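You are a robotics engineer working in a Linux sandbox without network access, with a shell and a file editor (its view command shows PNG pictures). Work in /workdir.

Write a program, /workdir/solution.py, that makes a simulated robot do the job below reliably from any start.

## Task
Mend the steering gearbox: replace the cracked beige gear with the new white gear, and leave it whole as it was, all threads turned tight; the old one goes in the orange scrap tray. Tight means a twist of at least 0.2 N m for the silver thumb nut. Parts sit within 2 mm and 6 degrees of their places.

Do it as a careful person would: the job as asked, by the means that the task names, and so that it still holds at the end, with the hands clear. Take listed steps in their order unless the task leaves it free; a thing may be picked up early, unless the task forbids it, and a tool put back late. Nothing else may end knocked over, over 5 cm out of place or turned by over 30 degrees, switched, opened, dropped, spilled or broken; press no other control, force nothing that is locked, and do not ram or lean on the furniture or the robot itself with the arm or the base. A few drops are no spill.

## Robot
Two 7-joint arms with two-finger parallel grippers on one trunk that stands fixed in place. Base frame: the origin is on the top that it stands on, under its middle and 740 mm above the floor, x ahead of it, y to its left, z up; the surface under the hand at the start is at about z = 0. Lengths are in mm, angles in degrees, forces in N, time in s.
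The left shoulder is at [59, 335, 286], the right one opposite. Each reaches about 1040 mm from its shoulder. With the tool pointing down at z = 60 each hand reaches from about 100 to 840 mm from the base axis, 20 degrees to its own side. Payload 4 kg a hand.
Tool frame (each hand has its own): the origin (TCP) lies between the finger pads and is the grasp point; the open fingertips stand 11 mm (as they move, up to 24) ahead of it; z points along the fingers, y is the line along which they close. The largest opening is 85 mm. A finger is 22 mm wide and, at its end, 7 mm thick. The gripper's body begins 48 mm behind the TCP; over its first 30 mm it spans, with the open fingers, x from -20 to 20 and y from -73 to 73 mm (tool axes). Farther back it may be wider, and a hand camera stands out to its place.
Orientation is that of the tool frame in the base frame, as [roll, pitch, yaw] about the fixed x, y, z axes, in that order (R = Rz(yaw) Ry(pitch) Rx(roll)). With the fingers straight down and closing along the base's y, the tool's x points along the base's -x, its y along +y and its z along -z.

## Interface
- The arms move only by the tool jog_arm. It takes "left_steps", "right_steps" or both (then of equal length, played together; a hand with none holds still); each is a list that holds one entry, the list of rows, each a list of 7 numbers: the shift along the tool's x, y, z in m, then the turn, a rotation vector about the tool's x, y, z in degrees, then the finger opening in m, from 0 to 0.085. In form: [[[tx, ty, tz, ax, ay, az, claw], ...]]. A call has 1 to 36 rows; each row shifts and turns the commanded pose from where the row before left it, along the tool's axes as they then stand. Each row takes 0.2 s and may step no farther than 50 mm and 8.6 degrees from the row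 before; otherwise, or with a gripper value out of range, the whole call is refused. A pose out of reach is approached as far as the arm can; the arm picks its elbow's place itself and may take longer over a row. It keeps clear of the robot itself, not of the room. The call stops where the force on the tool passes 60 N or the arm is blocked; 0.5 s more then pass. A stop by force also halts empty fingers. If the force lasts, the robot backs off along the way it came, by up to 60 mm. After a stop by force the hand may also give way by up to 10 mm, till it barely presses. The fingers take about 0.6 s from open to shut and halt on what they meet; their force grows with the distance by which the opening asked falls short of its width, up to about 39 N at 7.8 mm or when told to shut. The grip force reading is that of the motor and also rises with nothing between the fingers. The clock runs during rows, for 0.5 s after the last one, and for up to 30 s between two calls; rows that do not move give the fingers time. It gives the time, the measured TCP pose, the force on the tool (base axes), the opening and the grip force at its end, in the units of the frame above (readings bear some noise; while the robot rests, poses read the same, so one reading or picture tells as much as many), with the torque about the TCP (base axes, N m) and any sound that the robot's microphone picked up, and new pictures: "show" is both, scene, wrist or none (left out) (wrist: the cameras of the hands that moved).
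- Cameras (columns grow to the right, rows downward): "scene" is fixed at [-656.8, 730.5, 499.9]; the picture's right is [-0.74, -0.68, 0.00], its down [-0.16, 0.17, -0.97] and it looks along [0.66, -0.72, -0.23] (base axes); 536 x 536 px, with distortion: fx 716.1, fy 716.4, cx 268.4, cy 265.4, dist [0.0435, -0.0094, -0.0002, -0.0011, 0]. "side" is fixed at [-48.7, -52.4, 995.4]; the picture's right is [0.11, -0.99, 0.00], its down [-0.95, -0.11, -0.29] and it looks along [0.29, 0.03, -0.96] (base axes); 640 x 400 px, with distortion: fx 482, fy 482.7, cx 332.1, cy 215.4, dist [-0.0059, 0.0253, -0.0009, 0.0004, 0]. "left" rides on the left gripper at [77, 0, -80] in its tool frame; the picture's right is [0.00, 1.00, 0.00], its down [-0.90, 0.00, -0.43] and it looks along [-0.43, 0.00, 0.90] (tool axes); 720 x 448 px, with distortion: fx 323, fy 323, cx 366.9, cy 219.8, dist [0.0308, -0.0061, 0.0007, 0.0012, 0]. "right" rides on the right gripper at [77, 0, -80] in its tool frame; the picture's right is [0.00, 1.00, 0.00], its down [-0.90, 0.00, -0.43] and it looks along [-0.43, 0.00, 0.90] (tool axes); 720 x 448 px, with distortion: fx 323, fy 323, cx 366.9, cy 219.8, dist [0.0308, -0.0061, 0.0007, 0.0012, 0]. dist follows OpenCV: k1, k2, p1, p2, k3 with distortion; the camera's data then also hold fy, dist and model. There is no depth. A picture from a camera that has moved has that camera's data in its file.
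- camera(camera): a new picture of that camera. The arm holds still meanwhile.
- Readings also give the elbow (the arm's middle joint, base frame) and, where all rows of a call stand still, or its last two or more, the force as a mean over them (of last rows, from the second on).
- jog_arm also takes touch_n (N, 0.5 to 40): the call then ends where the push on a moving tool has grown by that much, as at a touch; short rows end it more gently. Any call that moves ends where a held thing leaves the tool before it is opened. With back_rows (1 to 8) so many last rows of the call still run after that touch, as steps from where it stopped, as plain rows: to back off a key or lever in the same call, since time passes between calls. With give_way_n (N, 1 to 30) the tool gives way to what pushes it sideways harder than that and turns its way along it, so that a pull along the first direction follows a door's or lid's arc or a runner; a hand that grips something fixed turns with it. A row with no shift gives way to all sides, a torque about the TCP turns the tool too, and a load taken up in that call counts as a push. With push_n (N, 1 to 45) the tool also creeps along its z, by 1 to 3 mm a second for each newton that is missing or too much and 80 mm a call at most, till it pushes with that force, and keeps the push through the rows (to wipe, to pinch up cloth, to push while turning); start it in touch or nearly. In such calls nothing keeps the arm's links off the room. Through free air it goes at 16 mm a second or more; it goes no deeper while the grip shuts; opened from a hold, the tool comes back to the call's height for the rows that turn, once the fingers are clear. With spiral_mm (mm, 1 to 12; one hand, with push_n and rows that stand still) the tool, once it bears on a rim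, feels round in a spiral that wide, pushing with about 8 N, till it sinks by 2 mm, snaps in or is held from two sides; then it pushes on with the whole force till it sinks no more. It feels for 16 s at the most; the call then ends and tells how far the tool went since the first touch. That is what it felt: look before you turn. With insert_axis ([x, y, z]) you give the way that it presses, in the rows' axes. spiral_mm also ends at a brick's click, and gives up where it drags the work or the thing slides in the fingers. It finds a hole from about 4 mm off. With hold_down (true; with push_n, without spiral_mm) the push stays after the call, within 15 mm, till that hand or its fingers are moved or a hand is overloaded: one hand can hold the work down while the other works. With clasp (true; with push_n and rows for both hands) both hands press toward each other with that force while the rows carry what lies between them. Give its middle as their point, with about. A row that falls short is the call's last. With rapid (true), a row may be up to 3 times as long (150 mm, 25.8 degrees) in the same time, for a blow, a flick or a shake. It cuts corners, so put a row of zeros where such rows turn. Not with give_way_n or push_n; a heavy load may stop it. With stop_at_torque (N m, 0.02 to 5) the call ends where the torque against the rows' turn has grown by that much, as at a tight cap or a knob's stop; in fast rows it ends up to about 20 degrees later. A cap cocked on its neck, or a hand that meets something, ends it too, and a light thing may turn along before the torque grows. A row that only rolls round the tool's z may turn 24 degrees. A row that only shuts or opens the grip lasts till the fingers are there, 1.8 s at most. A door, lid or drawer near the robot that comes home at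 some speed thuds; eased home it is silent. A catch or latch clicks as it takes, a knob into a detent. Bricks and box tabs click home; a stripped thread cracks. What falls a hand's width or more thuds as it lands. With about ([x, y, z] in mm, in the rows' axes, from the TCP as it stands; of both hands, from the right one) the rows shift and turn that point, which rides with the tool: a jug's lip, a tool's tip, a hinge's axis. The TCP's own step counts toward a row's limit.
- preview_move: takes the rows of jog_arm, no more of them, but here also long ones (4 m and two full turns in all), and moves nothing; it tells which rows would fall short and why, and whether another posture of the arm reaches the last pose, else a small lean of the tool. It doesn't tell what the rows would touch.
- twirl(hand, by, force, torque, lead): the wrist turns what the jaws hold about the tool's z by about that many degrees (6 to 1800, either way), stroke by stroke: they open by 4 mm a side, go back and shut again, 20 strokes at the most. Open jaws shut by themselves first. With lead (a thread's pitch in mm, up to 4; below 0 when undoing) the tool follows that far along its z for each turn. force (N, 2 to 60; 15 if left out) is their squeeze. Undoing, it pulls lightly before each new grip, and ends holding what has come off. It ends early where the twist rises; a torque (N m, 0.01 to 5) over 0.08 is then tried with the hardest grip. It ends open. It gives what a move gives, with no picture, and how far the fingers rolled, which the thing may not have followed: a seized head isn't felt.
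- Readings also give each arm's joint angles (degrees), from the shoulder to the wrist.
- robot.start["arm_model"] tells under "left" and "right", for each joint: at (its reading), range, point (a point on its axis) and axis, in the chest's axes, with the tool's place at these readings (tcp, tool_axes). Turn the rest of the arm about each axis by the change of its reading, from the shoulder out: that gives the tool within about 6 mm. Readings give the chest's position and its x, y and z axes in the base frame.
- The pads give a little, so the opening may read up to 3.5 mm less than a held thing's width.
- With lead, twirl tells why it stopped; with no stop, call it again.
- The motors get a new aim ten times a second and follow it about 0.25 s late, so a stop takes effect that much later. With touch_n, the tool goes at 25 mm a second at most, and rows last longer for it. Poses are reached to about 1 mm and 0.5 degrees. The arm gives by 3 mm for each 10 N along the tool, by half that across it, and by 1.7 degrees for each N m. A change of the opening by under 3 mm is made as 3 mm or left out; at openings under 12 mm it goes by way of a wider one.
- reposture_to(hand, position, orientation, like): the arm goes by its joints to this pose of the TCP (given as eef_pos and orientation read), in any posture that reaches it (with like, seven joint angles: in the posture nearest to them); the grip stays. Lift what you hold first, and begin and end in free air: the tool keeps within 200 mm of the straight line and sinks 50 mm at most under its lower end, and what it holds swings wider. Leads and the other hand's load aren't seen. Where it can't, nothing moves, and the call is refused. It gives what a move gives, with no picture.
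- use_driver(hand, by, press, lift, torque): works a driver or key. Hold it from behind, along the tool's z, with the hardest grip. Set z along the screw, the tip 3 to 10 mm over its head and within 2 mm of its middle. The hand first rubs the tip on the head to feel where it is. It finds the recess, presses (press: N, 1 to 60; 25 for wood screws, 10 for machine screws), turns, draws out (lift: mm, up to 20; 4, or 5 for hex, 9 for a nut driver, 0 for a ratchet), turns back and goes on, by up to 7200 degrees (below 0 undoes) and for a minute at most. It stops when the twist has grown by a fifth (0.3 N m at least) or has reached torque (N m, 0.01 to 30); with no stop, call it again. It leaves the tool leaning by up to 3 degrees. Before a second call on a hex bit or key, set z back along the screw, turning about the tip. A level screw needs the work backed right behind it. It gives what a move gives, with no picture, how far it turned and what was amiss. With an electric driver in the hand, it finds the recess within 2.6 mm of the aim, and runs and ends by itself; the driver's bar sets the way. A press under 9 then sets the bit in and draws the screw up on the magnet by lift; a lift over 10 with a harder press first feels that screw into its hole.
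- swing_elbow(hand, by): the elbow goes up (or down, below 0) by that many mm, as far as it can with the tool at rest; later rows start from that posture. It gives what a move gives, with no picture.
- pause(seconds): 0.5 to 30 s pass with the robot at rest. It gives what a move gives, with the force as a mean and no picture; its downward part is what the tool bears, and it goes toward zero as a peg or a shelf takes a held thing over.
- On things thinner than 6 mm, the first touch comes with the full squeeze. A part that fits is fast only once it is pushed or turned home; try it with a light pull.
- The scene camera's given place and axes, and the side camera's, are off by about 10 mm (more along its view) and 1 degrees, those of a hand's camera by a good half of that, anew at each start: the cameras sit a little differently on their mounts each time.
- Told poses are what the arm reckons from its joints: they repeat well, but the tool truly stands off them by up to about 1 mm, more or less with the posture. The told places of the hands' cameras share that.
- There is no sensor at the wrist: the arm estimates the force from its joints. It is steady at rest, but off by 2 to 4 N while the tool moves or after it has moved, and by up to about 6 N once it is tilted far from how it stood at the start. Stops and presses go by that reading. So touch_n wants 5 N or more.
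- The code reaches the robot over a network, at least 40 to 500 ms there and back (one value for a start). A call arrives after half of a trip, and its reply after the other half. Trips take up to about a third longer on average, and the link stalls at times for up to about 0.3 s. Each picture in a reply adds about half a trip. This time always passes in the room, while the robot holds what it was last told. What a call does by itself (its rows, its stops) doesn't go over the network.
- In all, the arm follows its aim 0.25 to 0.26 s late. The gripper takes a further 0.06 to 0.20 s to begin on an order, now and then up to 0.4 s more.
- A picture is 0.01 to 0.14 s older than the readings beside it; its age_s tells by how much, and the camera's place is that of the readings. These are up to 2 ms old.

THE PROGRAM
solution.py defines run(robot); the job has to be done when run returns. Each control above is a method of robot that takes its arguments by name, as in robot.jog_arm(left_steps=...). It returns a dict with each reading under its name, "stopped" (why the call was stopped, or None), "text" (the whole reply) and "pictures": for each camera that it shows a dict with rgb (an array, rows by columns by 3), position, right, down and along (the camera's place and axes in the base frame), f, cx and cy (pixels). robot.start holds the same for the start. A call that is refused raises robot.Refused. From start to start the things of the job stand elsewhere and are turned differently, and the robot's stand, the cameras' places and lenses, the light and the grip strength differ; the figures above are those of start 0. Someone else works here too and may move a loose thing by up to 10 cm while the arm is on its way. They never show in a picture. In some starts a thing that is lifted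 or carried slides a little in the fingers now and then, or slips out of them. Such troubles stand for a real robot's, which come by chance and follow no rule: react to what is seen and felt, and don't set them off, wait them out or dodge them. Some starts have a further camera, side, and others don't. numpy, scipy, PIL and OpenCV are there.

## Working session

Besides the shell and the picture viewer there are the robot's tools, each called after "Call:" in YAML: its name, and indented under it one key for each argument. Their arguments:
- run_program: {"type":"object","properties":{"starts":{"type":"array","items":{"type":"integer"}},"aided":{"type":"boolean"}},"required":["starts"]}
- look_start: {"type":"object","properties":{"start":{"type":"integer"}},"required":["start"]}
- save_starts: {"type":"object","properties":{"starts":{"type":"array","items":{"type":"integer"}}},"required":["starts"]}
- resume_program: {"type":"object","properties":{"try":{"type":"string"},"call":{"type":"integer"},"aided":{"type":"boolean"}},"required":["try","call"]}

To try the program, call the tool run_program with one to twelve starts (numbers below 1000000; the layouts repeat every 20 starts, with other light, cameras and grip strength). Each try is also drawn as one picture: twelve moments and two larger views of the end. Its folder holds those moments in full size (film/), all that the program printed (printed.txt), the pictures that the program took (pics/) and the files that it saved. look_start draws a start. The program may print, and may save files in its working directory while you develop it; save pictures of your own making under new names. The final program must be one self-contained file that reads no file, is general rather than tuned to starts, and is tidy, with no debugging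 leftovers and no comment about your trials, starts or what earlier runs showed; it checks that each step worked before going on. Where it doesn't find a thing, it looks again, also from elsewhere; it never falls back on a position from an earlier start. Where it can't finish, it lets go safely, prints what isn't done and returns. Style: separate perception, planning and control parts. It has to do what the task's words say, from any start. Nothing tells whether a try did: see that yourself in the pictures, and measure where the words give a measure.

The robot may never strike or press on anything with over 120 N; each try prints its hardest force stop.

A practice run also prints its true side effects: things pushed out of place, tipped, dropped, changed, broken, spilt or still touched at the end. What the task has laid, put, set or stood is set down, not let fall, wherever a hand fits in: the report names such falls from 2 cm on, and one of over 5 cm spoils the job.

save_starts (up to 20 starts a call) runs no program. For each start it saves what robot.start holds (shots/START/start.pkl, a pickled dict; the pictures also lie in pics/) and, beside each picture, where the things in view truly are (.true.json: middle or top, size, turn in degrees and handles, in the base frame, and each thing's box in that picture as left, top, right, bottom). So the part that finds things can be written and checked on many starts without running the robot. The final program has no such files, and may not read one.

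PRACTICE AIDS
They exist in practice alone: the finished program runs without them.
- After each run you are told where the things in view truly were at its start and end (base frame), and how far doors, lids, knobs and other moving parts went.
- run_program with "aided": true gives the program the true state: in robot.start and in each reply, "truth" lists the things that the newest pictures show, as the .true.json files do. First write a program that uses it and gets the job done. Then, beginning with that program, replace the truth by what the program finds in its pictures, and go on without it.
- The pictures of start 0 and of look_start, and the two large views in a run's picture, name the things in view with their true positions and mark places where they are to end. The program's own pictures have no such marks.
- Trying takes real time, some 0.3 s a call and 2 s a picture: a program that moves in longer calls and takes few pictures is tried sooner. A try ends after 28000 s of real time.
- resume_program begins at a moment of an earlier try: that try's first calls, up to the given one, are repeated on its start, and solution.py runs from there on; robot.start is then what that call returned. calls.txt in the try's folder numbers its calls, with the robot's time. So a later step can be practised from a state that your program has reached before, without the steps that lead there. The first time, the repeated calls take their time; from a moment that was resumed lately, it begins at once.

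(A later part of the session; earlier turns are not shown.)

```bash
cd /workdir && cat src/p1_perception.py
```

```text
# ======================================================================================
# Perception
# ======================================================================================

MAP_CELL, MAP_TOP = 10.0, 280.0
MAP_X, MAP_Y = np.arange(-250, 751, MAP_CELL), np.arange(-800, 801, MAP_CELL)

# Greenness and warmth (log ratios of the channels), each less that of the mat.
COLOURS = {"mat": (0.0, 0.0), "white": (-0.21, 0.06), "beige": (-0.15, 0.47),
           "blue": (-0.32, -0.72), "red": (-0.62, 1.32), "orange": (-0.21, 1.2)}
NUT_TOP, HUB_TOP = 116.0, 110.0
LANDMARKS = (*((stud, NUT_TOP, NUT.marks[0][1]) for stud in STUDS),
             (OUTPUT_SHAFT, HUB_TOP, OUTPUT_GEAR.marks[0][1]))


def colour_labels(rgb):
    """For each pixel the number of its nearest colour in COLOURS, or -1 where it is dark."""
    red, green, blue = np.moveaxis(np.log(cv2.GaussianBlur(rgb, (0, 0), 0.8) + 6), -1, 0)
    traits = np.stack([green - (red + blue) / 2, red - blue, (red + blue) / 2], -1)
    mat = (traits[..., 0] > 0.12) & (green > red + 0.05) & (green > 3.5)
    traits -= np.median(traits[mat], axis=0) if mat.mean() > 0.02 else (0.22, 0.0, 4.55)
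    misfit = [(2.5 * (traits[..., 0] - g)) ** 2 + (traits[..., 1] - w) ** 2
              for g, w in COLOURS.values()]
    labels = np.argmin(misfit, axis=0)
    floor = np.where(labels == list(COLOURS).index("white"), -0.4, -1.1)
    return np.where(traits[..., 2] > floor, labels, -1)


class Mount:
    """How a camera sits off its given place: a shift and a turn in its own axes."""

    def __init__(self):
        self.error = np.zeros(6)


class View:
    """A picture, and the camera that took it."""

    def __init__(self, picture, mount, offset=0.0):
        self.picture, self.mount = picture, mount
        self.rgb = picture["rgb"].astype(np.float32)
        self.labels = colour_labels(self.rgb)
        self.given_place = np.array(picture["position"], float) - offset
        self.given_axes = Rotation.from_matrix(
            np.transpose([picture["right"], picture["down"], picture["along"]])).as_matrix()

    def camera(self, error=None):
        error = self.mount.error if error is None else error
        return (self.given_place + self.given_axes @ error[:3],
                self.given_axes @ Rotation.from_rotvec(error[3:], degrees=True).as_matrix())

    def project(self, points, error=None):
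        place, axes = self.camera(error)
        q = (points - place) @ axes
        x, y = (np.clip(q[..., i] / np.maximum(q[..., 2], 1e-3), -1.6, 1.6) for i in (0, 1))
        k1, k2, p1, p2, k3 = self.picture["dist"]
        r = x * x + y * y
        grow = 1 + r * (k1 + r * (k2 + r * k3))
        x, y = (x * grow + 2 * p1 * x * y + p2 * (r + 2 * x * x),
                y * grow + 2 * p2 * x * y + p1 * (r + 2 * y * y))
        return np.stack([self.picture["f"] * x + self.picture["cx"],
                         self.picture["fy"] * y + self.picture["cy"]], -1)

    def point_at(self, pixel, z):
        """Roughly where the ray through a pixel meets the height z."""
        place, axes = self.camera()
        flat = np.subtract(pixel, (self.picture["cx"], self.picture["cy"])) / self.picture["f"]
        ray = axes @ np.append(flat / (1 + self.picture["dist"][0] * flat @ flat), 1)
        return place + ray * (z - place[2]) / min(ray[2], -0.05)

    def shows(self, point, border=8):
        pixel = self.project(point)
        return np.all((pixel > border) & (pixel < np.subtract(self.rgb.shape[1::-1], border)), -1)

    def pixel_size(self, point):
        place, axes = self.camera()
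        return max((point - place) @ axes[:, 2], 30.0) / self.picture["f"]

    def slope_to(self, point):
        """How far from straight down the camera looks at a point."""
        sight = self.camera()[0] - point
        return np.degrees(np.arctan2(np.hypot(*sight[:2]), sight[2]))

    def mask(self, colour):
        return (self.labels == list(COLOURS).index(colour)).astype(np.float32)

    def sample(self, image, points):
        """The image's values at a table of points; zero outside the picture."""
        return cv2.remap(image, self.project(points).astype(np.float32), None, cv2.INTER_CUBIC)

    def level(self, image, middle, cells, cell):
        """The image laid on the level plane through a point, that many cells to each side."""
        return self.sample(image, middle + level_offsets(cells, cell))


def level_offsets(cells, cell):
    steps = np.arange(-cells, cells + 1) * cell
    return grid(steps, steps, [0]).reshape(len(steps), len(steps), 3)


def correlate(image, kernel):
    return cv2.matchTemplate(image.astype(np.float32), kernel.astype(np.float32), cv2.TM_CCORR)


def peak(scores, middle, cell):
    """The point with the best score, finer than a cell, and that score."""
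    index = np.unravel_index(scores.argmax(), scores.shape)
    fine = np.array(index, float)
    for axis, line in enumerate((scores[:, index[1]], scores[index[0]])):
        if 0 < index[axis] < len(line) - 1:
            a, b, c = line[index[axis] - 1:index[axis] + 2]
            fine[axis] += (a - c) / (2 * (a + c - 2 * b) - 1e-9)
    return middle + np.append((fine - len(scores) // 2) * cell, 0), scores[index]


def circle_scores(view, middle, radii, cells, cell):
    """For the points of a level square: how well edges follow circles round each, up to 1."""
    pixel = view.pixel_size(middle)
    rim = int((max(radii) + 1.5) / cell) + 1
    image = view.level(view.rgb, middle, cells + rim, cell)
    image = cv2.GaussianBlur(image, (0, 0), max(0.5, 0.5 * pixel / cell))
    dx, dy = (cv2.Sobel(image, cv2.CV_32F, *order) * pixel / cell / 8 for order in ((0, 1), (1, 0)))
    edges = ((dx + 1j * dy) ** 2).sum(-1)
    strength = np.sqrt(np.abs(edges)) + 1e-3
    edges /= strength * (strength + 12)
    offsets = level_offsets(rim, cell)
    distance, angle = np.linalg.norm(offsets, axis=-1), np.radians(2 * bearing(offsets))
    rings = [np.exp(-((distance - radius) / max(0.3, 0.7 * cell)) ** 2) for radius in radii]
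    kernel = np.mean([ring / ring.sum() for ring in rings], axis=0)
    return correlate(edges.real, kernel * np.cos(angle)) + correlate(edges.imag, kernel * np.sin(angle))


def find_circle(view, near, radii, reach):
    """The middle of level, concentric circles near a point, and how clear they are."""
    cell = max(0.2, 0.35 * view.pixel_size(near))
    return peak(circle_scores(view, near, radii, int(reach / cell), cell), near, cell)


def match_gearbox(view):
    """Finds the three nuts round a red hub, as (score, place); the place's height takes up
    what the camera is off along its view."""
    cell, reach, span = 1.5, 18, 84
    count, _, stats, middles = cv2.connectedComponentsWithStats(view.mask("red").astype(np.uint8))
    blobs = 1 + np.argsort(-stats[1:, cv2.CC_STAT_AREA])[:5]
    yaws = np.arange(0, 360, 1.5)
    spots = [*STUDS, MIDDLE, INPUT_SHAFT, OUTPUT_SHAFT]
    shifts = span + np.rint(turned(np.subtract(spots, OUTPUT_SHAFT), yaws[:, None]) / cell).astype(int)
    best = (0.0, None)
    for blob in blobs[stats[blobs, cv2.CC_STAT_AREA] >= 25]:
        for off in np.arange(-28, 29, 7):
            hub = view.point_at(middles[blob], NUT_TOP + off)
            if view.slope_to(hub) > 55:
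                continue
            nuts = ndimage.maximum_filter(circle_scores(view, hub, (12.2,), span + reach, cell), 2)
            white, red = (0.25 * cv2.blur(view.level(view.mask(c), hub, span + reach, cell), (9, 9))
                          for c in ("white", "red"))
            size = 2 * reach + 1
            scores = sum(np.lib.stride_tricks.sliding_window_view(layer, (size, size))[tuple(shifts[:, i].T)]
                         for i, layer in enumerate((nuts, nuts, nuts, white, white, 2 * red))) / 4
            yaw = scores.max(axis=(1, 2)).argmax()
            found, score = peak(scores[yaw], hub, cell)
            if score > best[0]:
                foot = Place(found, yaws[yaw]).point(np.negative(OUTPUT_SHAFT), -NUT_TOP)
                best = (score, Place(foot, yaws[yaw]))
    return best


def calibrate(views, rough):
    """Fits a hand camera's mount and the gearbox's place to pictures of the whole gearbox.
    Gives that place, or None where the pictures do not settle it."""
    mount = views[0].mount

    def landmark(values, number):
        uv, height, _ = LANDMARKS[number]
        return Place(np.append(values[6:8], 0), values[8]).point(uv, height)

    def misfit(values, sightings):
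        errors = [view.project(landmark(values, n), values[:6]) - pixel for view, n, pixel in sightings]
        return np.concatenate([*errors, 0.3 * values[:6] / (8, 8, 15, 1, 1, 1)])

    sightings = []
    for view in views:
        score, place = match_gearbox(view)
        if (score > 0.35 and np.hypot(*(place.foot - rough.foot)[:2]) < 50
                and abs(wrap(place.yaw - rough.yaw)) < 15):
            sightings += [(view, n, view.project(place.point(stud, NUT_TOP))) for n, stud in enumerate(STUDS)]
    values = np.array([*mount.error, *rough.foot[:2], rough.yaw])
    for tolerance, reach in ((2.0, 5.0), (0.5, 2.0), (0.4, None)):
        if len({view for view, _, _ in sightings}) < 3:
            return None
        fit = optimize.least_squares(misfit, values, args=(sightings,), loss="soft_l1", f_scale=tolerance)
        values = fit.x
        mount.error = values[:6]
        if reach:
            circles = [(view, n, *find_circle(view, landmark(values, n), radii, reach))
                       for view in views for n, (_, _, radii) in enumerate(LANDMARKS)
                       if view.shows(landmark(values, n), 25)]
            sightings = [(view, n, view.project(point)) for view, n, point, score in circles if score > 0.35]
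    if (np.hypot(*fit.fun[:-6].reshape(-1, 2).T) < 1.5).sum() < 9:
        return None
    return Place(np.append(values[6:8], 0), values[8])


def spot_part(view, kind, near, reach):
    """Patches with a thing's colour and outline that lie on the mat, as (score, place)."""
    cell = 1.5 if kind.is_round else 2.5
    rim, cells = int((kind.radius + 14) / cell), int(reach / cell)
    face = np.array([*near[:2], kind.outline_height])
    ground = view.mask("mat") + (kind is not TRAY) * view.mask(TRAY.colour)
    own, mat = (view.level(mask, face, cells + rim, cell) for mask in (view.mask(kind.colour), ground))
    yaws = np.zeros(1) if kind.is_round else np.arange(0, 360, 4.0)
    scores = []
    for yaw in yaws:
        gap = kind.distance(turned(level_offsets(rim, cell)[..., :2], -yaw))
        inside, around = (m / m.sum() for m in (gap < -2, (gap > 3) & (gap < 12)))
        scores.append(correlate(own, inside - around) * np.minimum(1, 0.3 + correlate(mat, around)))
    best_yaw, scores = np.argmax(scores, axis=0), np.max(scores, axis=0)
    tops = np.argwhere((scores > 0.25) & (scores == ndimage.maximum_filter(scores, 15)))
    spots = [(scores[i, j], Place(np.append(face[:2] + (np.array([i, j]) - cells) * cell, 0),
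                                  yaws[best_yaw[i, j]])) for i, j in tops]
    return sorted(spots, key=lambda spot: -spot[0])[:6]


def measure_part(view, kind, guess, reach):
    """A part's exact place near a guess, from the circles on its top, as (score, place)."""
    if kind.is_round:
        top, score = find_circle(view, guess.point(MIDDLE, kind.height), kind.marks[0][1], reach)
        return score, Place(top - (0, 0, kind.height), guess.yaw)
    cell, swing, turns = 0.3, 40, np.arange(-6, 6.1, 0.15)
    cells = int(reach / cell)
    scores = []
    for uv, radii in kind.marks:
        mark = guess.point(uv, kind.height)
        if view.shows(mark, 15):
            shifts = turned(uv, guess.yaw + turns) - turned(uv, guess.yaw)
            windows = np.lib.stride_tricks.sliding_window_view(
                circle_scores(view, mark, radii, cells + swing, cell), (2 * cells + 1,) * 2)
            scores.append(windows[tuple(swing + np.rint(shifts / cell).astype(int).T)])
    if len(scores) < 2:
        return 0.0, guess
    scores = np.sum(scores, axis=0) / max(3, len(scores))
    turn = scores.max(axis=(1, 2)).argmax()
    foot, score = peak(scores[turn], guess.foot, cell)
    return score, Place(foot, guess.yaw + turns[turn])


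def ring_colours(view, foot, radius, height, angles):
    spokes = turned(np.outer(radius + np.linspace(-0.8, 0.8, 5), (1, 0))[:, None], angles)
    return view.sample(view.rgb, foot + np.insert(spokes, 2, height, axis=-1)).mean(0)


def teeth_phase(view, foot, ring):
    """The bearing of one tooth in a ring, and how plainly the ring shows, up to 1."""
    number, radius, height = ring
    angles = np.arange(0, 360, 0.75)
    tint = np.median(ring_colours(view, foot, 19, 8, angles), axis=0)
    if ring is WHEEL:
        tint -= 0.8 * np.median(ring_colours(view, foot, 31, 8, angles), axis=0)
    shade = ring_colours(view, foot, radius, height, angles) @ tint
    shade -= ndimage.uniform_filter1d(shade, round(len(angles) / number), mode="wrap")
    wave = np.mean(shade * np.exp(1j * np.radians(number * angles)))
    return np.degrees(np.angle(wave)) / number, np.sqrt(2) * abs(wave) / (shade.std() + 1e-6)


def gear_yaw(view, kind, place):
    """A gear's yaw by its teeth, and how plainly its wheel shows."""
    tooth, plainness = teeth_phase(view, place.foot, WHEEL)
    gaps = tooth + (np.arange(WHEEL_TEETH) + 0.5) * 360 / WHEEL_TEETH
    misfit = 0.002 * np.abs(wrap(gaps - place.yaw))
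    if PINION in kind.teeth:
        misfit += np.abs(wrap(gaps - teeth_phase(view, place.foot, PINION)[0], 360 / PINION_TEETH))
    return wrap(gaps[misfit.argmin()]), plainness


def check_seat(view, kind, seat):
    """The place of a part that shows on its seat, with a gear's yaw as it is seen; or None."""
    if kind.teeth:
        yaw, plainness = gear_yaw(view, kind, seat)
        return Place(seat.foot, yaw) if plainness > 0.35 else None
    score, seen = measure_part(view, kind, seat, 4)
    return seat if score > 0.2 and np.linalg.norm(seen.foot - seat.foot) < 2 else None


def recognise(view, kind, near, reach, others=()):
    """The place of a thing that stands plainly on the mat near a point, away from the
    places of others like it, or None."""
    found = []
    for likeness, place in spot_part(view, kind, near, reach):
        if any(np.hypot(*(place.foot - other.foot)[:2]) < 12 for other in others):
            continue
        if not kind.marks:
            sure = likeness > 0.7 and all(view.shows(place.point(end, kind.height), 45)
                                          for stroke in kind.outline for end in stroke[:2])
        else:
            score, place = measure_part(view, kind, place, 5)
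            sure = score > 0.45
        if sure and kind.teeth:
            place.yaw, plainness = gear_yaw(view, kind, place)
            sure = plainness > 0.35
        if sure:
            found.append(place)
    return min(found, key=lambda place: np.hypot(*(place.foot - near)[:2]), default=None)


def lies_in_tray(view, kind, place):
    """Tells whether the tray's colour, and no mat, shows all round a part."""
    ring = np.array([[place.point(uv, TRAY_FLOOR) for uv in turned((kind.radius + 5, 0), np.arange(0, 360, 5))]])
    tray, mat = (view.sample(view.mask(colour), ring).mean() for colour in (TRAY.colour, "mat"))
    return tray > 0.4 and mat < 0.1


def likely_spots(views, kind):
    """Points on the mat where pictures show something like a thing, the likeliest first."""
    spots = [spot for view in views
             for spot in spot_part(view, kind, view.camera()[0], min(550, 1.3 * view.camera()[0][2]))]
    points = np.array([place.foot for _, place in spots]).reshape(-1, 3)
    weights = np.array([score for score, _ in spots]) ** 3
    together = np.linalg.norm(points[:, None] - points, axis=-1) < 25 + kind.radius / 2
    votes, chosen = together @ weights, []
    for i in np.argsort(-votes - weights):
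        if not together[i, chosen].any():
            chosen.append(i)
    return list(points[chosen])


def heights_over_mat(views):
    """A map of how high things may stand: up to where some line of sight reaches the mat."""
    cells = grid(MAP_X, MAP_Y, [0])
    heights = np.zeros(len(cells))
    standing = np.arange(len(cells))
    mats = [cv2.erode(view.mask("mat"), np.ones((3, 3))) for view in views]
    for z in np.arange(0, MAP_TOP, MAP_CELL):
        for view, mat in zip(views, mats):
            if len(standing):
                standing = standing[view.sample(mat, cells[standing][None] + (0, 0, z))[0] < 0.5]
        heights[standing] = z + MAP_CELL
    return heights.reshape(len(MAP_X), len(MAP_Y))
```

```bash
cd /workdir && cat src/p1b_tumbled.py; cat src/dev_drop.py src/dev_drop2.py
```

```text
# ======================================================================================
# Perception of a part that has fallen and lies at any angle
# ======================================================================================

SEARCH_RADIUS, SEARCH_TOP = 240.0, 200.0
COARSE, MEDIUM, FINE = 2.5, 1.3, 0.6    # blurs, in pixels


class Edges:
    """The edges in a picture, by colour more than by brightness, less those of the
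    gearbox's base and deck."""

    def __init__(self, view, gearbox, smoothing, thinning):
        self.view = view
        image = 100 * np.log(cv2.GaussianBlur(view.rgb, (0, 0), smoothing) + 25)
        grey = image.mean(-1, keepdims=True)
        self.image = 2.5 * (image - grey) + 0.6 * grey
        dx, dy = (cv2.Sobel(self.image, cv2.CV_32F, *order) / 8 for order in ((1, 0), (0, 1)))
        edges = ((dx + 1j * dy) ** 2).sum(-1)
        strength = np.sqrt(np.abs(edges)) + 1e-3
        known = np.zeros(edges.shape, np.uint8)
        for half, *heights in FRAME[1:]:
            for height in heights:
                corners = np.array([gearbox.point(FRAME_MIDDLE + np.multiply(half, signs), height)
                                    for signs in ((1, 1), (1, -1), (-1, -1), (-1, 1))])
                sides = view.project(np.linspace(corners, np.roll(corners, 1, 0), 8, axis=1))
                cv2.polylines(known, list(np.rint(sides).astype(np.int32)), False, 1, 3)
        edges *= (1 - known) / (strength * (strength + 2))
        edges *= (strength / cv2.dilate(strength, np.ones((3, 3)))) ** thinning
        self.strength = np.abs(edges).astype(np.float32)
        field = np.dstack([edges.real, edges.imag]).astype(np.float32)
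        self.fields = {blur: cv2.GaussianBlur(field, (0, 0), blur) - cv2.GaussianBlur(field, (0, 0), 7)
                       for blur in (COARSE, MEDIUM, FINE)}

    def support(self, points, tangents, blur):
        """For a table of points on lines: how much better edges follow the lines there than
        round about, and how long a piece of them looks."""
        pixels = self.view.project(points)
        x, y = np.moveaxis(self.view.project(points + tangents) - pixels, -1, 0)
        field = cv2.remap(self.fields[blur], pixels.astype(np.float32), None, cv2.INTER_LINEAR)
        length = np.hypot(x, y) + 1e-6
        return (field[..., 0] * (y * y - x * x) - field[..., 1] * 2 * x * y) / length ** 2, length

    def segments(self, near):
        """Rays to the two ends of each long, straight edge near a point."""
        brightness = self.image.mean(-1)
        layers = 1.5 * brightness - 300, 128 + 2 * (self.image[..., 1] - brightness)
        found = (cv2.createLineSegmentDetector().detect(np.clip(layer, 0, 255).astype(np.uint8))[0]
                 for layer in layers)
        size, middle = self.view.pixel_size(near), self.view.project(near)
        rays = [[self.view.point_at(end, 0) - self.view.camera()[0] for end in ends]
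                for lines in found if lines is not None for ends in lines.reshape(-1, 2, 2)
                if np.hypot(*(ends[0] - ends[1])) * size > 25
                and np.hypot(*(ends - middle).T).max() * size < 1.2 * SEARCH_RADIUS]
        return np.reshape(rays, (-1, 2, 3))


def lines_in_space(edges, near, longest):
    """The ends of lines that two pictures may show in common."""
    def cuts(rays, eye, other_rays, other_eye):
        normals = np.cross(other_rays[:, 0], other_rays[:, 1])
        shares = normals @ (other_eye - eye) / (rays @ normals.T + 1e-9)
        return eye + rays[:, None] * np.swapaxes(shares, 1, 2)[..., None]

    lines = []
    for one, other in itertools.combinations([(e.segments(near), e.view.camera()[0]) for e in edges], 2):
        ends = cuts(*one, *other).reshape(-1, 2, 3)
        other_ends = np.swapaxes(cuts(*other, *one), 0, 1).reshape(-1, 2, 3)
        along = ends[:, 1] - ends[:, 0]
        length = np.linalg.norm(along, axis=-1)
        shares = np.einsum("nek,nk->ne", other_ends - ends[:, :1], along) / length[:, None] ** 2
        overlap = np.ptp(np.clip(shares, 0, 1), axis=1) * length
        inside = ((ends[..., 2] > -5) & (ends[..., 2] < SEARCH_TOP)
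                  & (np.linalg.norm((ends - near)[..., :2], axis=-1) < SEARCH_RADIUS))
        lines.append(ends[(overlap > 20) & (length < longest) & inside.all(1)])
    return np.vstack(lines)


def plate_rim(kind, step):
    """Points (u, v) on a plate's outline and holes, the ways out of it there, and which
    of them are on the outline."""
    points, ways = [], []
    for a, b, radius in kind.outline:
        along = np.subtract(b, a)
        spine = np.linspace(a, b, 1 + int(np.hypot(*along) / step))[1:-1]
        fan = np.linspace(-90, 90, 1 + int(np.pi * radius / step))
        for middles, angles in ((spine, 90), (spine, -90), (b, fan), (a, fan + 180)):
            middles, out = np.broadcast_arrays(middles, turned((1, 0), bearing(along) + angles))
            outer = kind.distance(middles + radius * out) > -0.1
            points += list((middles + radius * out)[outer])
            ways += list(out[outer])
    on_outline = len(points)
    for middle, (radius,) in kind.marks:
        out = turned((1, 0), np.linspace(0, 360, 1 + int(2 * np.pi * radius / step), endpoint=False))
        points += list(middle + radius * out)
        ways += list(-out)
    return np.array(points), np.array(ways), np.arange(len(points)) < on_outline


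class Search:
    """Fits a part to pictures from several sides, outside of the known solids; distance tells
    how far points are from those. A fit is (score, foot, axes)."""
    levers = ()     # how far the part's edges move, roughly, for a radian about each axis
    points = ()     # in its own frame, that tell its places apart
    plain = 1.0     # the score from which a fit is believed

    def __init__(self, views, kind, near, gearbox, distance):
        self.kind, self.near = kind, near
        self.edges = [Edges(view, gearbox, 2.2 if kind.teeth else 0.8, 2 * kind.is_round) for view in views]
        self.random = np.random.default_rng(0)
        self.cell, self.corner = 4.0, np.append(near[:2] - SEARCH_RADIUS, 0)
        spans = [corner + np.arange(0, size, self.cell) for corner, size in
                 zip(self.corner, (2 * SEARCH_RADIUS, 2 * SEARCH_RADIUS, SEARCH_TOP))]
        self.field = distance(grid(*spans)).reshape([len(span) for span in spans])

    def room(self, points):
        cells = np.moveaxis((points - self.corner) / self.cell, -1, 0)
        return ndimage.map_coordinates(self.field, cells, order=1, mode="nearest")

    def best_of(self, fits, count):
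        """The places of the best fits, less those that repeat a better one."""
        kept = []
        for score, foot, axes in sorted(fits, key=lambda fit: -fit[0]):
            points = foot + self.points @ axes.T
            if all(np.linalg.norm(points[:, None] - other, axis=-1).min(1).max() > 6 for other, _, _ in kept):
                kept.append((points, foot, axes))
            if len(kept) == count:
                break
        return [(foot, axes) for _, foot, axes in kept]

    def refined(self, foot, axes, blur):
        middle = np.array([0, 0, self.kind.height / 2])
        for spread in np.geomspace(1.6, 0.5, 6) * blur:
            steps = self.random.normal(0, spread, (120, 6)) * (self.random.random((120, 6)) < 0.5)
            steps[0] = 0
            tried = axes @ Rotation.from_rotvec(steps[:, 3:] / self.levers).as_matrix()
            feet = foot + (middle + steps[:, :3]) @ axes.T - tried @ middle
            scores = self.scores(feet, tried, blur)
            foot, axes = feet[scores.argmax()], tried[scores.argmax()]
        return scores.max(), foot, axes

    def best_fit(self):
        fits = [self.refined(*place, COARSE) for place in self.best_of(self.guesses(), 40)]
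        fits += [fit for place in self.best_of(fits, 12) for fit in self.variants(*place, MEDIUM)]
        for count, blur in ((12, MEDIUM), (4, FINE)):
            fits = [self.refined(*place, blur) for place in self.best_of(fits, count)]
        return max(fits, key=lambda fit: fit[0], default=(0.0, None, None))


class PlateSearch(Search):
    """Finds the bridge by its outline and holes, beginning with its long, straight sides."""
    levers = (30, 70, 70)
    points = np.insert(STUDS, 2, BRIDGE.height / 2, axis=1)
    plain = 0.14

    def scores(self, feet, axes, blur):
        """How well places fit. Edges on the known solids count for nothing, and so does a
        place in those solids or under the mat; a picture that sees it edge on counts little."""
        uv, ways, on_outline = plate_rim(self.kind, 4 + 2 * blur)
        telling = np.where(on_outline & (np.abs(ways[:, 1]) > 0.999), 0.5, 1)
        flat, up = np.swapaxes(axes[..., :2], 1, 2), axes[:, None, :, 2]
        middles = feet[:, None] + uv @ flat + up * self.kind.height / 2
        room = self.room(middles)
        sunk = np.maximum(0, 1 - blur - np.minimum(room, middles[..., 2]).min(-1))
        scores = -0.04 * sunk
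        some = sunk < 5
        middles, ways, up, counts = middles[some], ways @ flat[some], up[some], np.clip(room[some] / 5, 0, 1)
        total, weight = 0.0, 1.5
        for edges in self.edges if some.any() else ():
            sight = edges.view.camera()[0] - middles
            facing = (sight * up).sum(-1) / np.linalg.norm(sight, axis=-1)
            wall_shows = on_outline & ((sight * ways).sum(-1) > 0)
            side = np.where((facing > 0) != wall_shows, 0.5, -0.5) * self.kind.height
            support, length = edges.support(middles + up * side[..., None], np.cross(up, ways), blur)
            share = np.minimum(1, 2.5 * np.abs(facing.mean(-1)))
            total, weight = total + share * np.average(support * counts, -1, length * telling), weight + share
        scores[some] += total / weight
        return scores

    def lines(self, longest):
        """The plainest straight edges in space that are not those of the known solids."""
        lines = lines_in_space(self.edges, self.near, longest)
        lines = lines[np.median(self.room(np.linspace(lines[:, 0], lines[:, 1], 5)), axis=0) > 2.5][:30000]
        along = lines[:, 1] - lines[:, 0]
        length = np.linalg.norm(along, axis=-1)
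        along /= length[:, None]
        points = np.linspace(lines[:, 0], lines[:, 1], 12, axis=1)
        support = sum(edges.support(points, along[:, None], MEDIUM)[0].mean(-1) for edges in self.edges if len(lines))
        chosen = []
        for i in np.argsort(-support * np.minimum(length, 100) ** 0.5):
            apart = np.cross(lines[i] - lines[chosen, :1], along[chosen, None])
            if (np.linalg.norm(apart, axis=-1).max(-1) > 3).all():
                chosen.append(i)
            if len(chosen) == 60:
                break
        return lines[chosen]

    def guesses(self):
        """Places that have a side of the plate's stem along a line, as (score, foot, axes)."""
        start, end, radius = self.kind.outline[0]
        for a, b in self.lines(end[0] - start[0] + 10):
            length = np.linalg.norm(b - a)
            slack = max(0, end[0] - start[0] - length) / 2
            sign, roll, shift, height = grid((1, -1), np.arange(0, 360, 20), np.arange(-slack, slack + 8, 8),
                                             (0, self.kind.height)).T
            u, level = np.outer(sign, b - a) / length, np.cross(b - a, (0.01, 0.02, 1))
            v = Rotation.from_rotvec(u * roll[:, None], degrees=True).apply(level / np.linalg.norm(level))
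            axes = np.stack([u, v, np.cross(u, v)], -1)
            feet = (a + b) / 2 - shift[:, None] * u - radius * v - height[:, None] * axes[..., 2]
            scores = self.scores(feet, axes, COARSE)
            yield from ((scores[i], feet[i], axes[i]) for i in np.argsort(-scores)[:2])

    def variants(self, foot, axes, blur):
        """The best places with the stem on the same line, for each way round."""
        shift, roll = grid(np.arange(-60, 61, 3), np.arange(-24, 25, 8)).T
        middle = foot + axes[:, 2] * self.kind.height / 2
        for signs in ((1, 1, 1), (-1, -1, 1)):
            tried = axes * signs @ Rotation.from_euler("x", roll[:, None], degrees=True).as_matrix()
            feet = middle + shift[:, None] * axes[:, 0] - tried[..., 2] * self.kind.height / 2
            scores = self.scores(feet, tried, blur)
            yield scores.max(), feet[scores.argmax()], tried[scores.argmax()]


class DiscSearch(Search):
    """Finds a gear or a nut by its colour, its rims and its dark bore."""
    points = np.array([(0, 0, 0), (0, 0, -20)])
    plain = 0.32

    def __init__(self, views, kind, *more):
        super().__init__(views, kind, *more)
        self.levers = (kind.radius, kind.radius, np.inf)
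        self.masks = [cv2.GaussianBlur(view.mask(kind.colour), (0, 0), 1.5) for view in views]
        self.shades = [cv2.GaussianBlur(np.log(view.rgb.mean(-1) + 25), (0, 0), 0.7) for view in views]
        toothed = {height: radius for _, radius, height in kind.teeth}
        rings = [(toothed.get(top, radius), height, face * (not number or height in (0, kind.height)), number)
                 for number, (radius, bottom, top) in enumerate(kind.discs)
                 for height, face in ((bottom, -1), (top, 1))]
        self.rims = np.array([(*ring, angle) for ring in rings
                              for angle in np.linspace(0, 360, 6 + int(ring[0] * 0.8), endpoint=False)])

    def bore_contrast(self, view, shade, feet, axes):
        """How much darker than its edge the mouth of the bore is that is turned to the camera."""
        sight = view.camera()[0] - feet
        facing = (sight * axes[..., 2]).sum(-1) / np.linalg.norm(sight, axis=-1)
        mouth = feet + axes[..., 2] * np.where(facing > 0, self.kind.height, 0)[:, None]
        spots = np.vstack([turned((radius, 0), np.arange(0, 360, 45)) for radius in (BORE + 2, BORE - 2)])
        edge, inside = np.split(view.sample(shade, mouth[:, None] + spots @ np.swapaxes(axes[..., :2], 1, 2)), 2, 1)
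        return np.clip((np.sort(edge)[:, 2] - inside.mean(-1)) / 0.4, 0, 1) * np.minimum(1, 2 * np.abs(facing))

    def scores(self, feet, axes, blur):
        """How well places fit. A point of a rim counts where its face or its wall is turned
        to the camera, unless the widest disc hides it. The part must rest on something."""
        radius, height, face, disc, angle = self.rims.T
        out, turns = np.insert(turned((1, 0), angle), 2, 0, axis=1), np.swapaxes(axes, 1, 2)
        own = radius[:, None] * out + np.outer(height, (0, 0, 1))
        points, body = feet[:, None] + own @ turns, feet[:, None] + own * (0.7, 0.7, 1) @ turns
        room = self.room(points)
        gap = np.minimum(np.minimum(room, self.room(body)), points[..., 2]).min(-1)
        widest, bottom, top = self.kind.discs[0]
        total = 0.0
        for edges, mask, shade in zip(self.edges, self.masks, self.shades):
            sight = (edges.view.camera()[0] - feet)[:, None] @ axes - own
            shows = (sight[..., 2] * face > 0) | ((sight * out).sum(-1) > 0)
            share = ((bottom + top) / 2 - height) / sight[..., 2]
            beside = np.linalg.norm((own + share[..., None] * sight)[..., :2], axis=-1) > widest
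            support, length = edges.support(points, np.cross(out, (0, 0, 1)) @ turns, blur)
            weights = length * shows * ((disc == 0) | (share < 0) | beside) + 1e-6
            support += 0.1 * edges.view.sample(mask, body)
            support += 0.15 * self.bore_contrast(edges.view, shade, feet, axes)[:, None]
            total += np.average(support * np.clip(room / 4, 0, 1), -1, weights)
        return total / len(self.edges) - 0.04 * np.maximum(0, -blur - gap) - 0.01 * np.clip(gap - blur, 0, 5)

    def middles(self):
        """Points where the pictures agree on a patch of the part's size, edgy and of its colour."""
        size = self.kind.radius
        cells = self.corner + self.cell * np.argwhere(self.field > 3)
        cells = cells[(cells[:, 2] > 5) & ((cells[:, 2] < size + 30) | (self.room(cells) < size + 2))]
        likeness = np.zeros(self.field.shape)
        for edges, mask in zip(self.edges, self.masks):
            sigma = 0.6 * size / edges.view.pixel_size(self.near)
            image = edges.strength + 0.5 * mask - 0.7 * edges.view.mask("mat")
            patches = cv2.GaussianBlur(image, (0, 0), sigma) - 0.7 * cv2.GaussianBlur(image, (0, 0), 2 * sigma)
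            rows = np.resize(cells, (1 + len(cells) // 1000, 1000, 3))
            likeness[tuple(np.rint((cells - self.corner) / self.cell).astype(int).T)] += np.sqrt(
                np.maximum(0, edges.view.sample(patches, rows).ravel()[:len(cells)]))
        tops = np.argwhere((likeness > 0) & (likeness == ndimage.maximum_filter(likeness, 1 + 2 * int(size / 12))))
        return self.corner + self.cell * tops[np.argsort(-likeness[tuple(tops.T)])[:60]]

    def guesses(self):
        count = 150
        tilts = np.column_stack([np.degrees(np.arccos(np.linspace(1, -1, count))), 137.5 * np.arange(count)])
        axes = Rotation.from_euler("yz", tilts, degrees=True).as_matrix()
        level = (np.mean(self.kind.discs[0][1:]) + self.kind.height / 2) / 2
        spread = (0.15 * self.kind.radius, 0.15 * self.kind.radius, 6)
        for rank, middle in enumerate(self.middles(), 1):
            for _ in range(3 + 20 // rank):
                feet = self.random.normal(middle, spread, (count, 3)) - level * axes[..., 2]
                scores = self.scores(feet, axes, COARSE)
                yield from ((scores[i], feet[i], axes[i]) for i in np.argsort(-scores)[:3])

    def variants(self, foot, axes, blur):
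        """The best places with the widest disc on about the same axis, for each way up."""
        level = np.mean(self.kind.discs[0][1:])
        shift, *tilts = grid(np.arange(-12, 13, 2), (-12, 0, 12), (-12, 0, 12)).T
        for signs in ((1, 1, 1), (1, -1, -1)):
            tried = axes * signs @ Rotation.from_euler("xy", np.transpose(tilts), degrees=True).as_matrix()
            feet = foot + np.outer(level + shift, axes[:, 2]) - level * tried[..., 2]
            scores = self.scores(feet, tried, blur)
            yield scores.max(), feet[scores.argmax()], tried[scores.argmax()]


def locate(views, kind, near, gearbox, distance):
    """The likeliest place of a part near a point, however it lies, as (certainty, place);
    from a certainty of 1 on it is plainly seen. The faces of a plate are not told apart."""
    search = (DiscSearch if kind.is_round else PlateSearch)(views, kind, near, gearbox, distance)
    score, foot, axes = search.best_fit()
    if foot is None:
        return 0.0, None
    if not kind.is_round and axes[2, 2] < 0:
        foot, axes = foot + kind.height * axes[:, 2], axes * (1, -1, -1)
    place = Place(foot, bearing(axes[:, 0]), axes)
    on_mat = Place(place.point(MIDDLE, kind.height / 2) * (1, 1, 0), place.yaw)
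    return score / search.plain, on_mat if kind.apart(place, on_mat) < 3 else place


# ---- development only: drops the bridge on purpose, to practise the recovery ----
import os as _os
DROPS=3
def drop_cycle(self, n, rng):
    b=self.bridge; note=self.link.robot.note
    def drop():
        pose=self.seat_pose(b); pose=backed_off(pose,LOW_HOVER+rng.choice([0,0,15]))
        self.travel(self.hand,pose)
        for _ in range(100):
            way=rng.uniform(0,360); d=rng.uniform(5,120); turn=rng.uniform(-.5,.5)*d
            step=np.array([*turned((1,0),way),0,turn/d,0,0]); path=np.array([pose+step*s for s in (d/2,d,d+40)])
            if reach_margin(self.hand,path).min()>0 and self.planner.clearance(self.hand,path,self.hold.balls).min()>12: break
        a=self.arm; rows=[a.row_to(p) for p in stepped([pose,path[1]],25,7.5)]; a.opening=40; rows+=[a.row_to(p) for p in stepped(path[1:],25,7.5)]
        self.held=None; self.lose(b,self.hold.place_at(path[2]).foot)
        note('DROP',n,round(way),round(d),round(turn)); a.play(rows)
    drop()
def _steps(self,old=Mechanic.steps):
    rng=np.random.default_rng(int(abs(np.sum(self.link.robot.start['left_eef_pos']))*10+SEED))
    for st in old(self):
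        yield st
        if st[0]=='take off the bridge':
            for n in range(DROPS):
                yield f'drop {n}',lambda n=n:self.bridge.lost or drop_cycle(self,n,rng),()
                yield f'recover {n}',self.remove,(self.bridge,)
SEED=0
Mechanic.steps=_steps
_st=Mechanic.sight_tumbled
def _sight_tumbled(self,part,near):
    vr=self.views_round; got=[]
    self.views_round=lambda *a:got.extend(vr(*a)) or got
    try: r=_st(self,part,near)
    finally: del self.views_round
    tr=[t for t in self.link.robot._truth if 'bridge' in t['name']]
    self.link.robot.note('truth',[(t['centre'],t['yaw'],t['tilt']) for t in tr])
    _pickle.dump(dict(views=[(dict(v.picture,rgb=cv2.imencode('.png',v.picture['rgb'])[1]),v.mount.error,v.given_place) for v in got],near=near,gearbox=(self.gearbox[self.hand].foot,self.gearbox[self.hand].yaw),
        truth=self.link.robot._truth,others=[(t.name,t.place.foot,t.place.yaw) for t in self.things if t.place and t is not part]),open(f'case{self.link.robot._n}.pkl','wb'))
    if tr and got and (not r or np.linalg.norm(part.place.point(MIDDLE,4)-tr[0]['centre'])>6):
        S=PlateSearch(got,BRIDGE,near,self.gearbox[self.hand],lambda q:self.planner.distance(q,(part.name,'tray','unknown',*HANDS))); b=tr[0]; t=np.radians(b['tilt']); A=[]
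        for az in np.radians(np.arange(0,360,6)):
            n=np.array([np.sin(t)*np.cos(az),np.sin(t)*np.sin(az),np.cos(t)]); h=np.append(turned((1,0),b['yaw']),0)
            if abs(n[2])<0.03: us=[h*np.cos(e)+np.array([0,0,np.sin(e)]) for e in np.radians(np.arange(-80,81,6))] if abs(n@h)<0.08 else []
            else: us=[h-np.array([0,0,(h@n)/n[2]])]
            for u in us:
                u=u-n*(u@n); u=-u/np.linalg.norm(u); A.append(np.stack([u,np.cross(n,u),n],-1))
        A=np.array(A); F=np.array(b['centre'])-4*A[:,:,2]; s=S.scores(F,A,2.5); rng=np.random.default_rng(0); fits=[(s[i],F[i],A[i]) for i in np.argsort(-s)[:4]]
        for blur in (2.5,1.3,.6): fits=[S.refined(f,a,blur,rng) for _,f,a in fits]
        s,f,a=max(fits,key=lambda x:x[0]); self.link.robot.note('FINDER MISSED; true score',round(s,2))
        if 3<b['tilt']<177 or b['centre'][2]>7: self.put(part,Place(f,bearing(a[:,0]),a)); r=True
        elif r: self.put(part,Place(np.array(b['centre'])*(1,1,0),b['yaw']+180))
    return r
Mechanic.sight_tumbled=_sight_tumbled


# ---- development only: lets gears and nuts go on purpose, to see how they land ----
CHANCE=0.5
_S=dict(rows=None,m=None,rng=None,n={})
_lift=Mechanic.lift
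def lift(self,part,place,grasp):
    if _S['rng'] is None: _S['rng']=np.random.default_rng(int(abs(np.sum(self.link.robot.start['left_eef_pos']))*10+SEED))
    r=_S['rng']; _S['m']=self; key=(part.name,part.seated)
    _S['rows']=None
    if part.kind.is_round and _S['n'].get(key,0)<1 and r.random()<CHANCE and (WHO is None or any(w in part.name for w in WHO)):
        _S['rows']=int(r.integers(3,8) if r.random()<0.4 else r.integers(8,32)); _S['key']=key
    return _lift(self,part,place,grasp)
Mechanic.lift=lift
_play=Arm.play
def play(self,rows,**o):
    m=_S['m']
    if _S['rows'] is None or not m.held or self.opening or 'push_n' in o: return _play(self,rows,**o)
    if _S['rows']>=len(rows): _S['rows']-=len(rows); return _play(self,rows,**o)
    k=_S['rows']; _S['rows']=None; _S['n'][_S['key']]=1; part=m.held
    rows=[list(r) for r in rows[:k+3]]
    for r in rows[k:]: r[6]=(self.width+8)/1000
    self.call('jog_arm',**{f'{self.hand}_steps':[rows[-36:]]},**o)
    m.link.robot.note('DROP',part.name,_S['key'],k,self.position); _S['last']=part
    self.opening=self.width+1; self.width_hack=True
    m.lose(part,m.hold.place_at(self.pose).foot)
    raise Trouble('dropped on purpose')
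Arm.play=play
_locate=locate
def locate(got,kind,near,box,distance):
    m=_S['m']; c,p=_locate(got,kind,near,box,distance)
    if not m: return c,p
    thing=[t for t in m.things if t.kind is kind]; thing=([t for t in thing if t.lost] or thing)[0]; R=m.link.robot
    word={'nut':'thumb nut','red':'red','blue':'blue','cracked':'cracked','new':'new white','bridge':'bridge'}[thing.name.split()[0]]
    R.note('TRUE',[(t.get('centre'),t.get('tilt')) for t in R._last if word in t['name']])
    _pickle.dump(dict(name=thing.name,views=[(dict(v.picture,rgb=cv2.imencode('.png',v.picture['rgb'])[1]),v.mount.error,v.given_place) for v in got],near=near,gearbox=(box.foot,box.yaw),
        truth=R._truth,last=R._last,seated=[t.name for t in m.things if t.seated],others=[(t.name,t.place.foot,t.place.yaw) for t in m.things if t.place and t is not thing]),open(f'round{R._n}.pkl','wb'))
    return c,p
_persist=Mechanic.persist
def persist(self,words,step,arguments):
    unseen=0
    for _ in range(TRIES):
        try: step(*arguments); return True
        except Trouble as t:
            print(f"Trying to {words}: {t}"); self.recover(); unseen+='not to be seen' in str(t) and 'seat' not in str(t)
            if unseen>=UNSEEN: break
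    return False
Mechanic.persist=persist
SEED,WHO,UNSEEN=0,None,1
```

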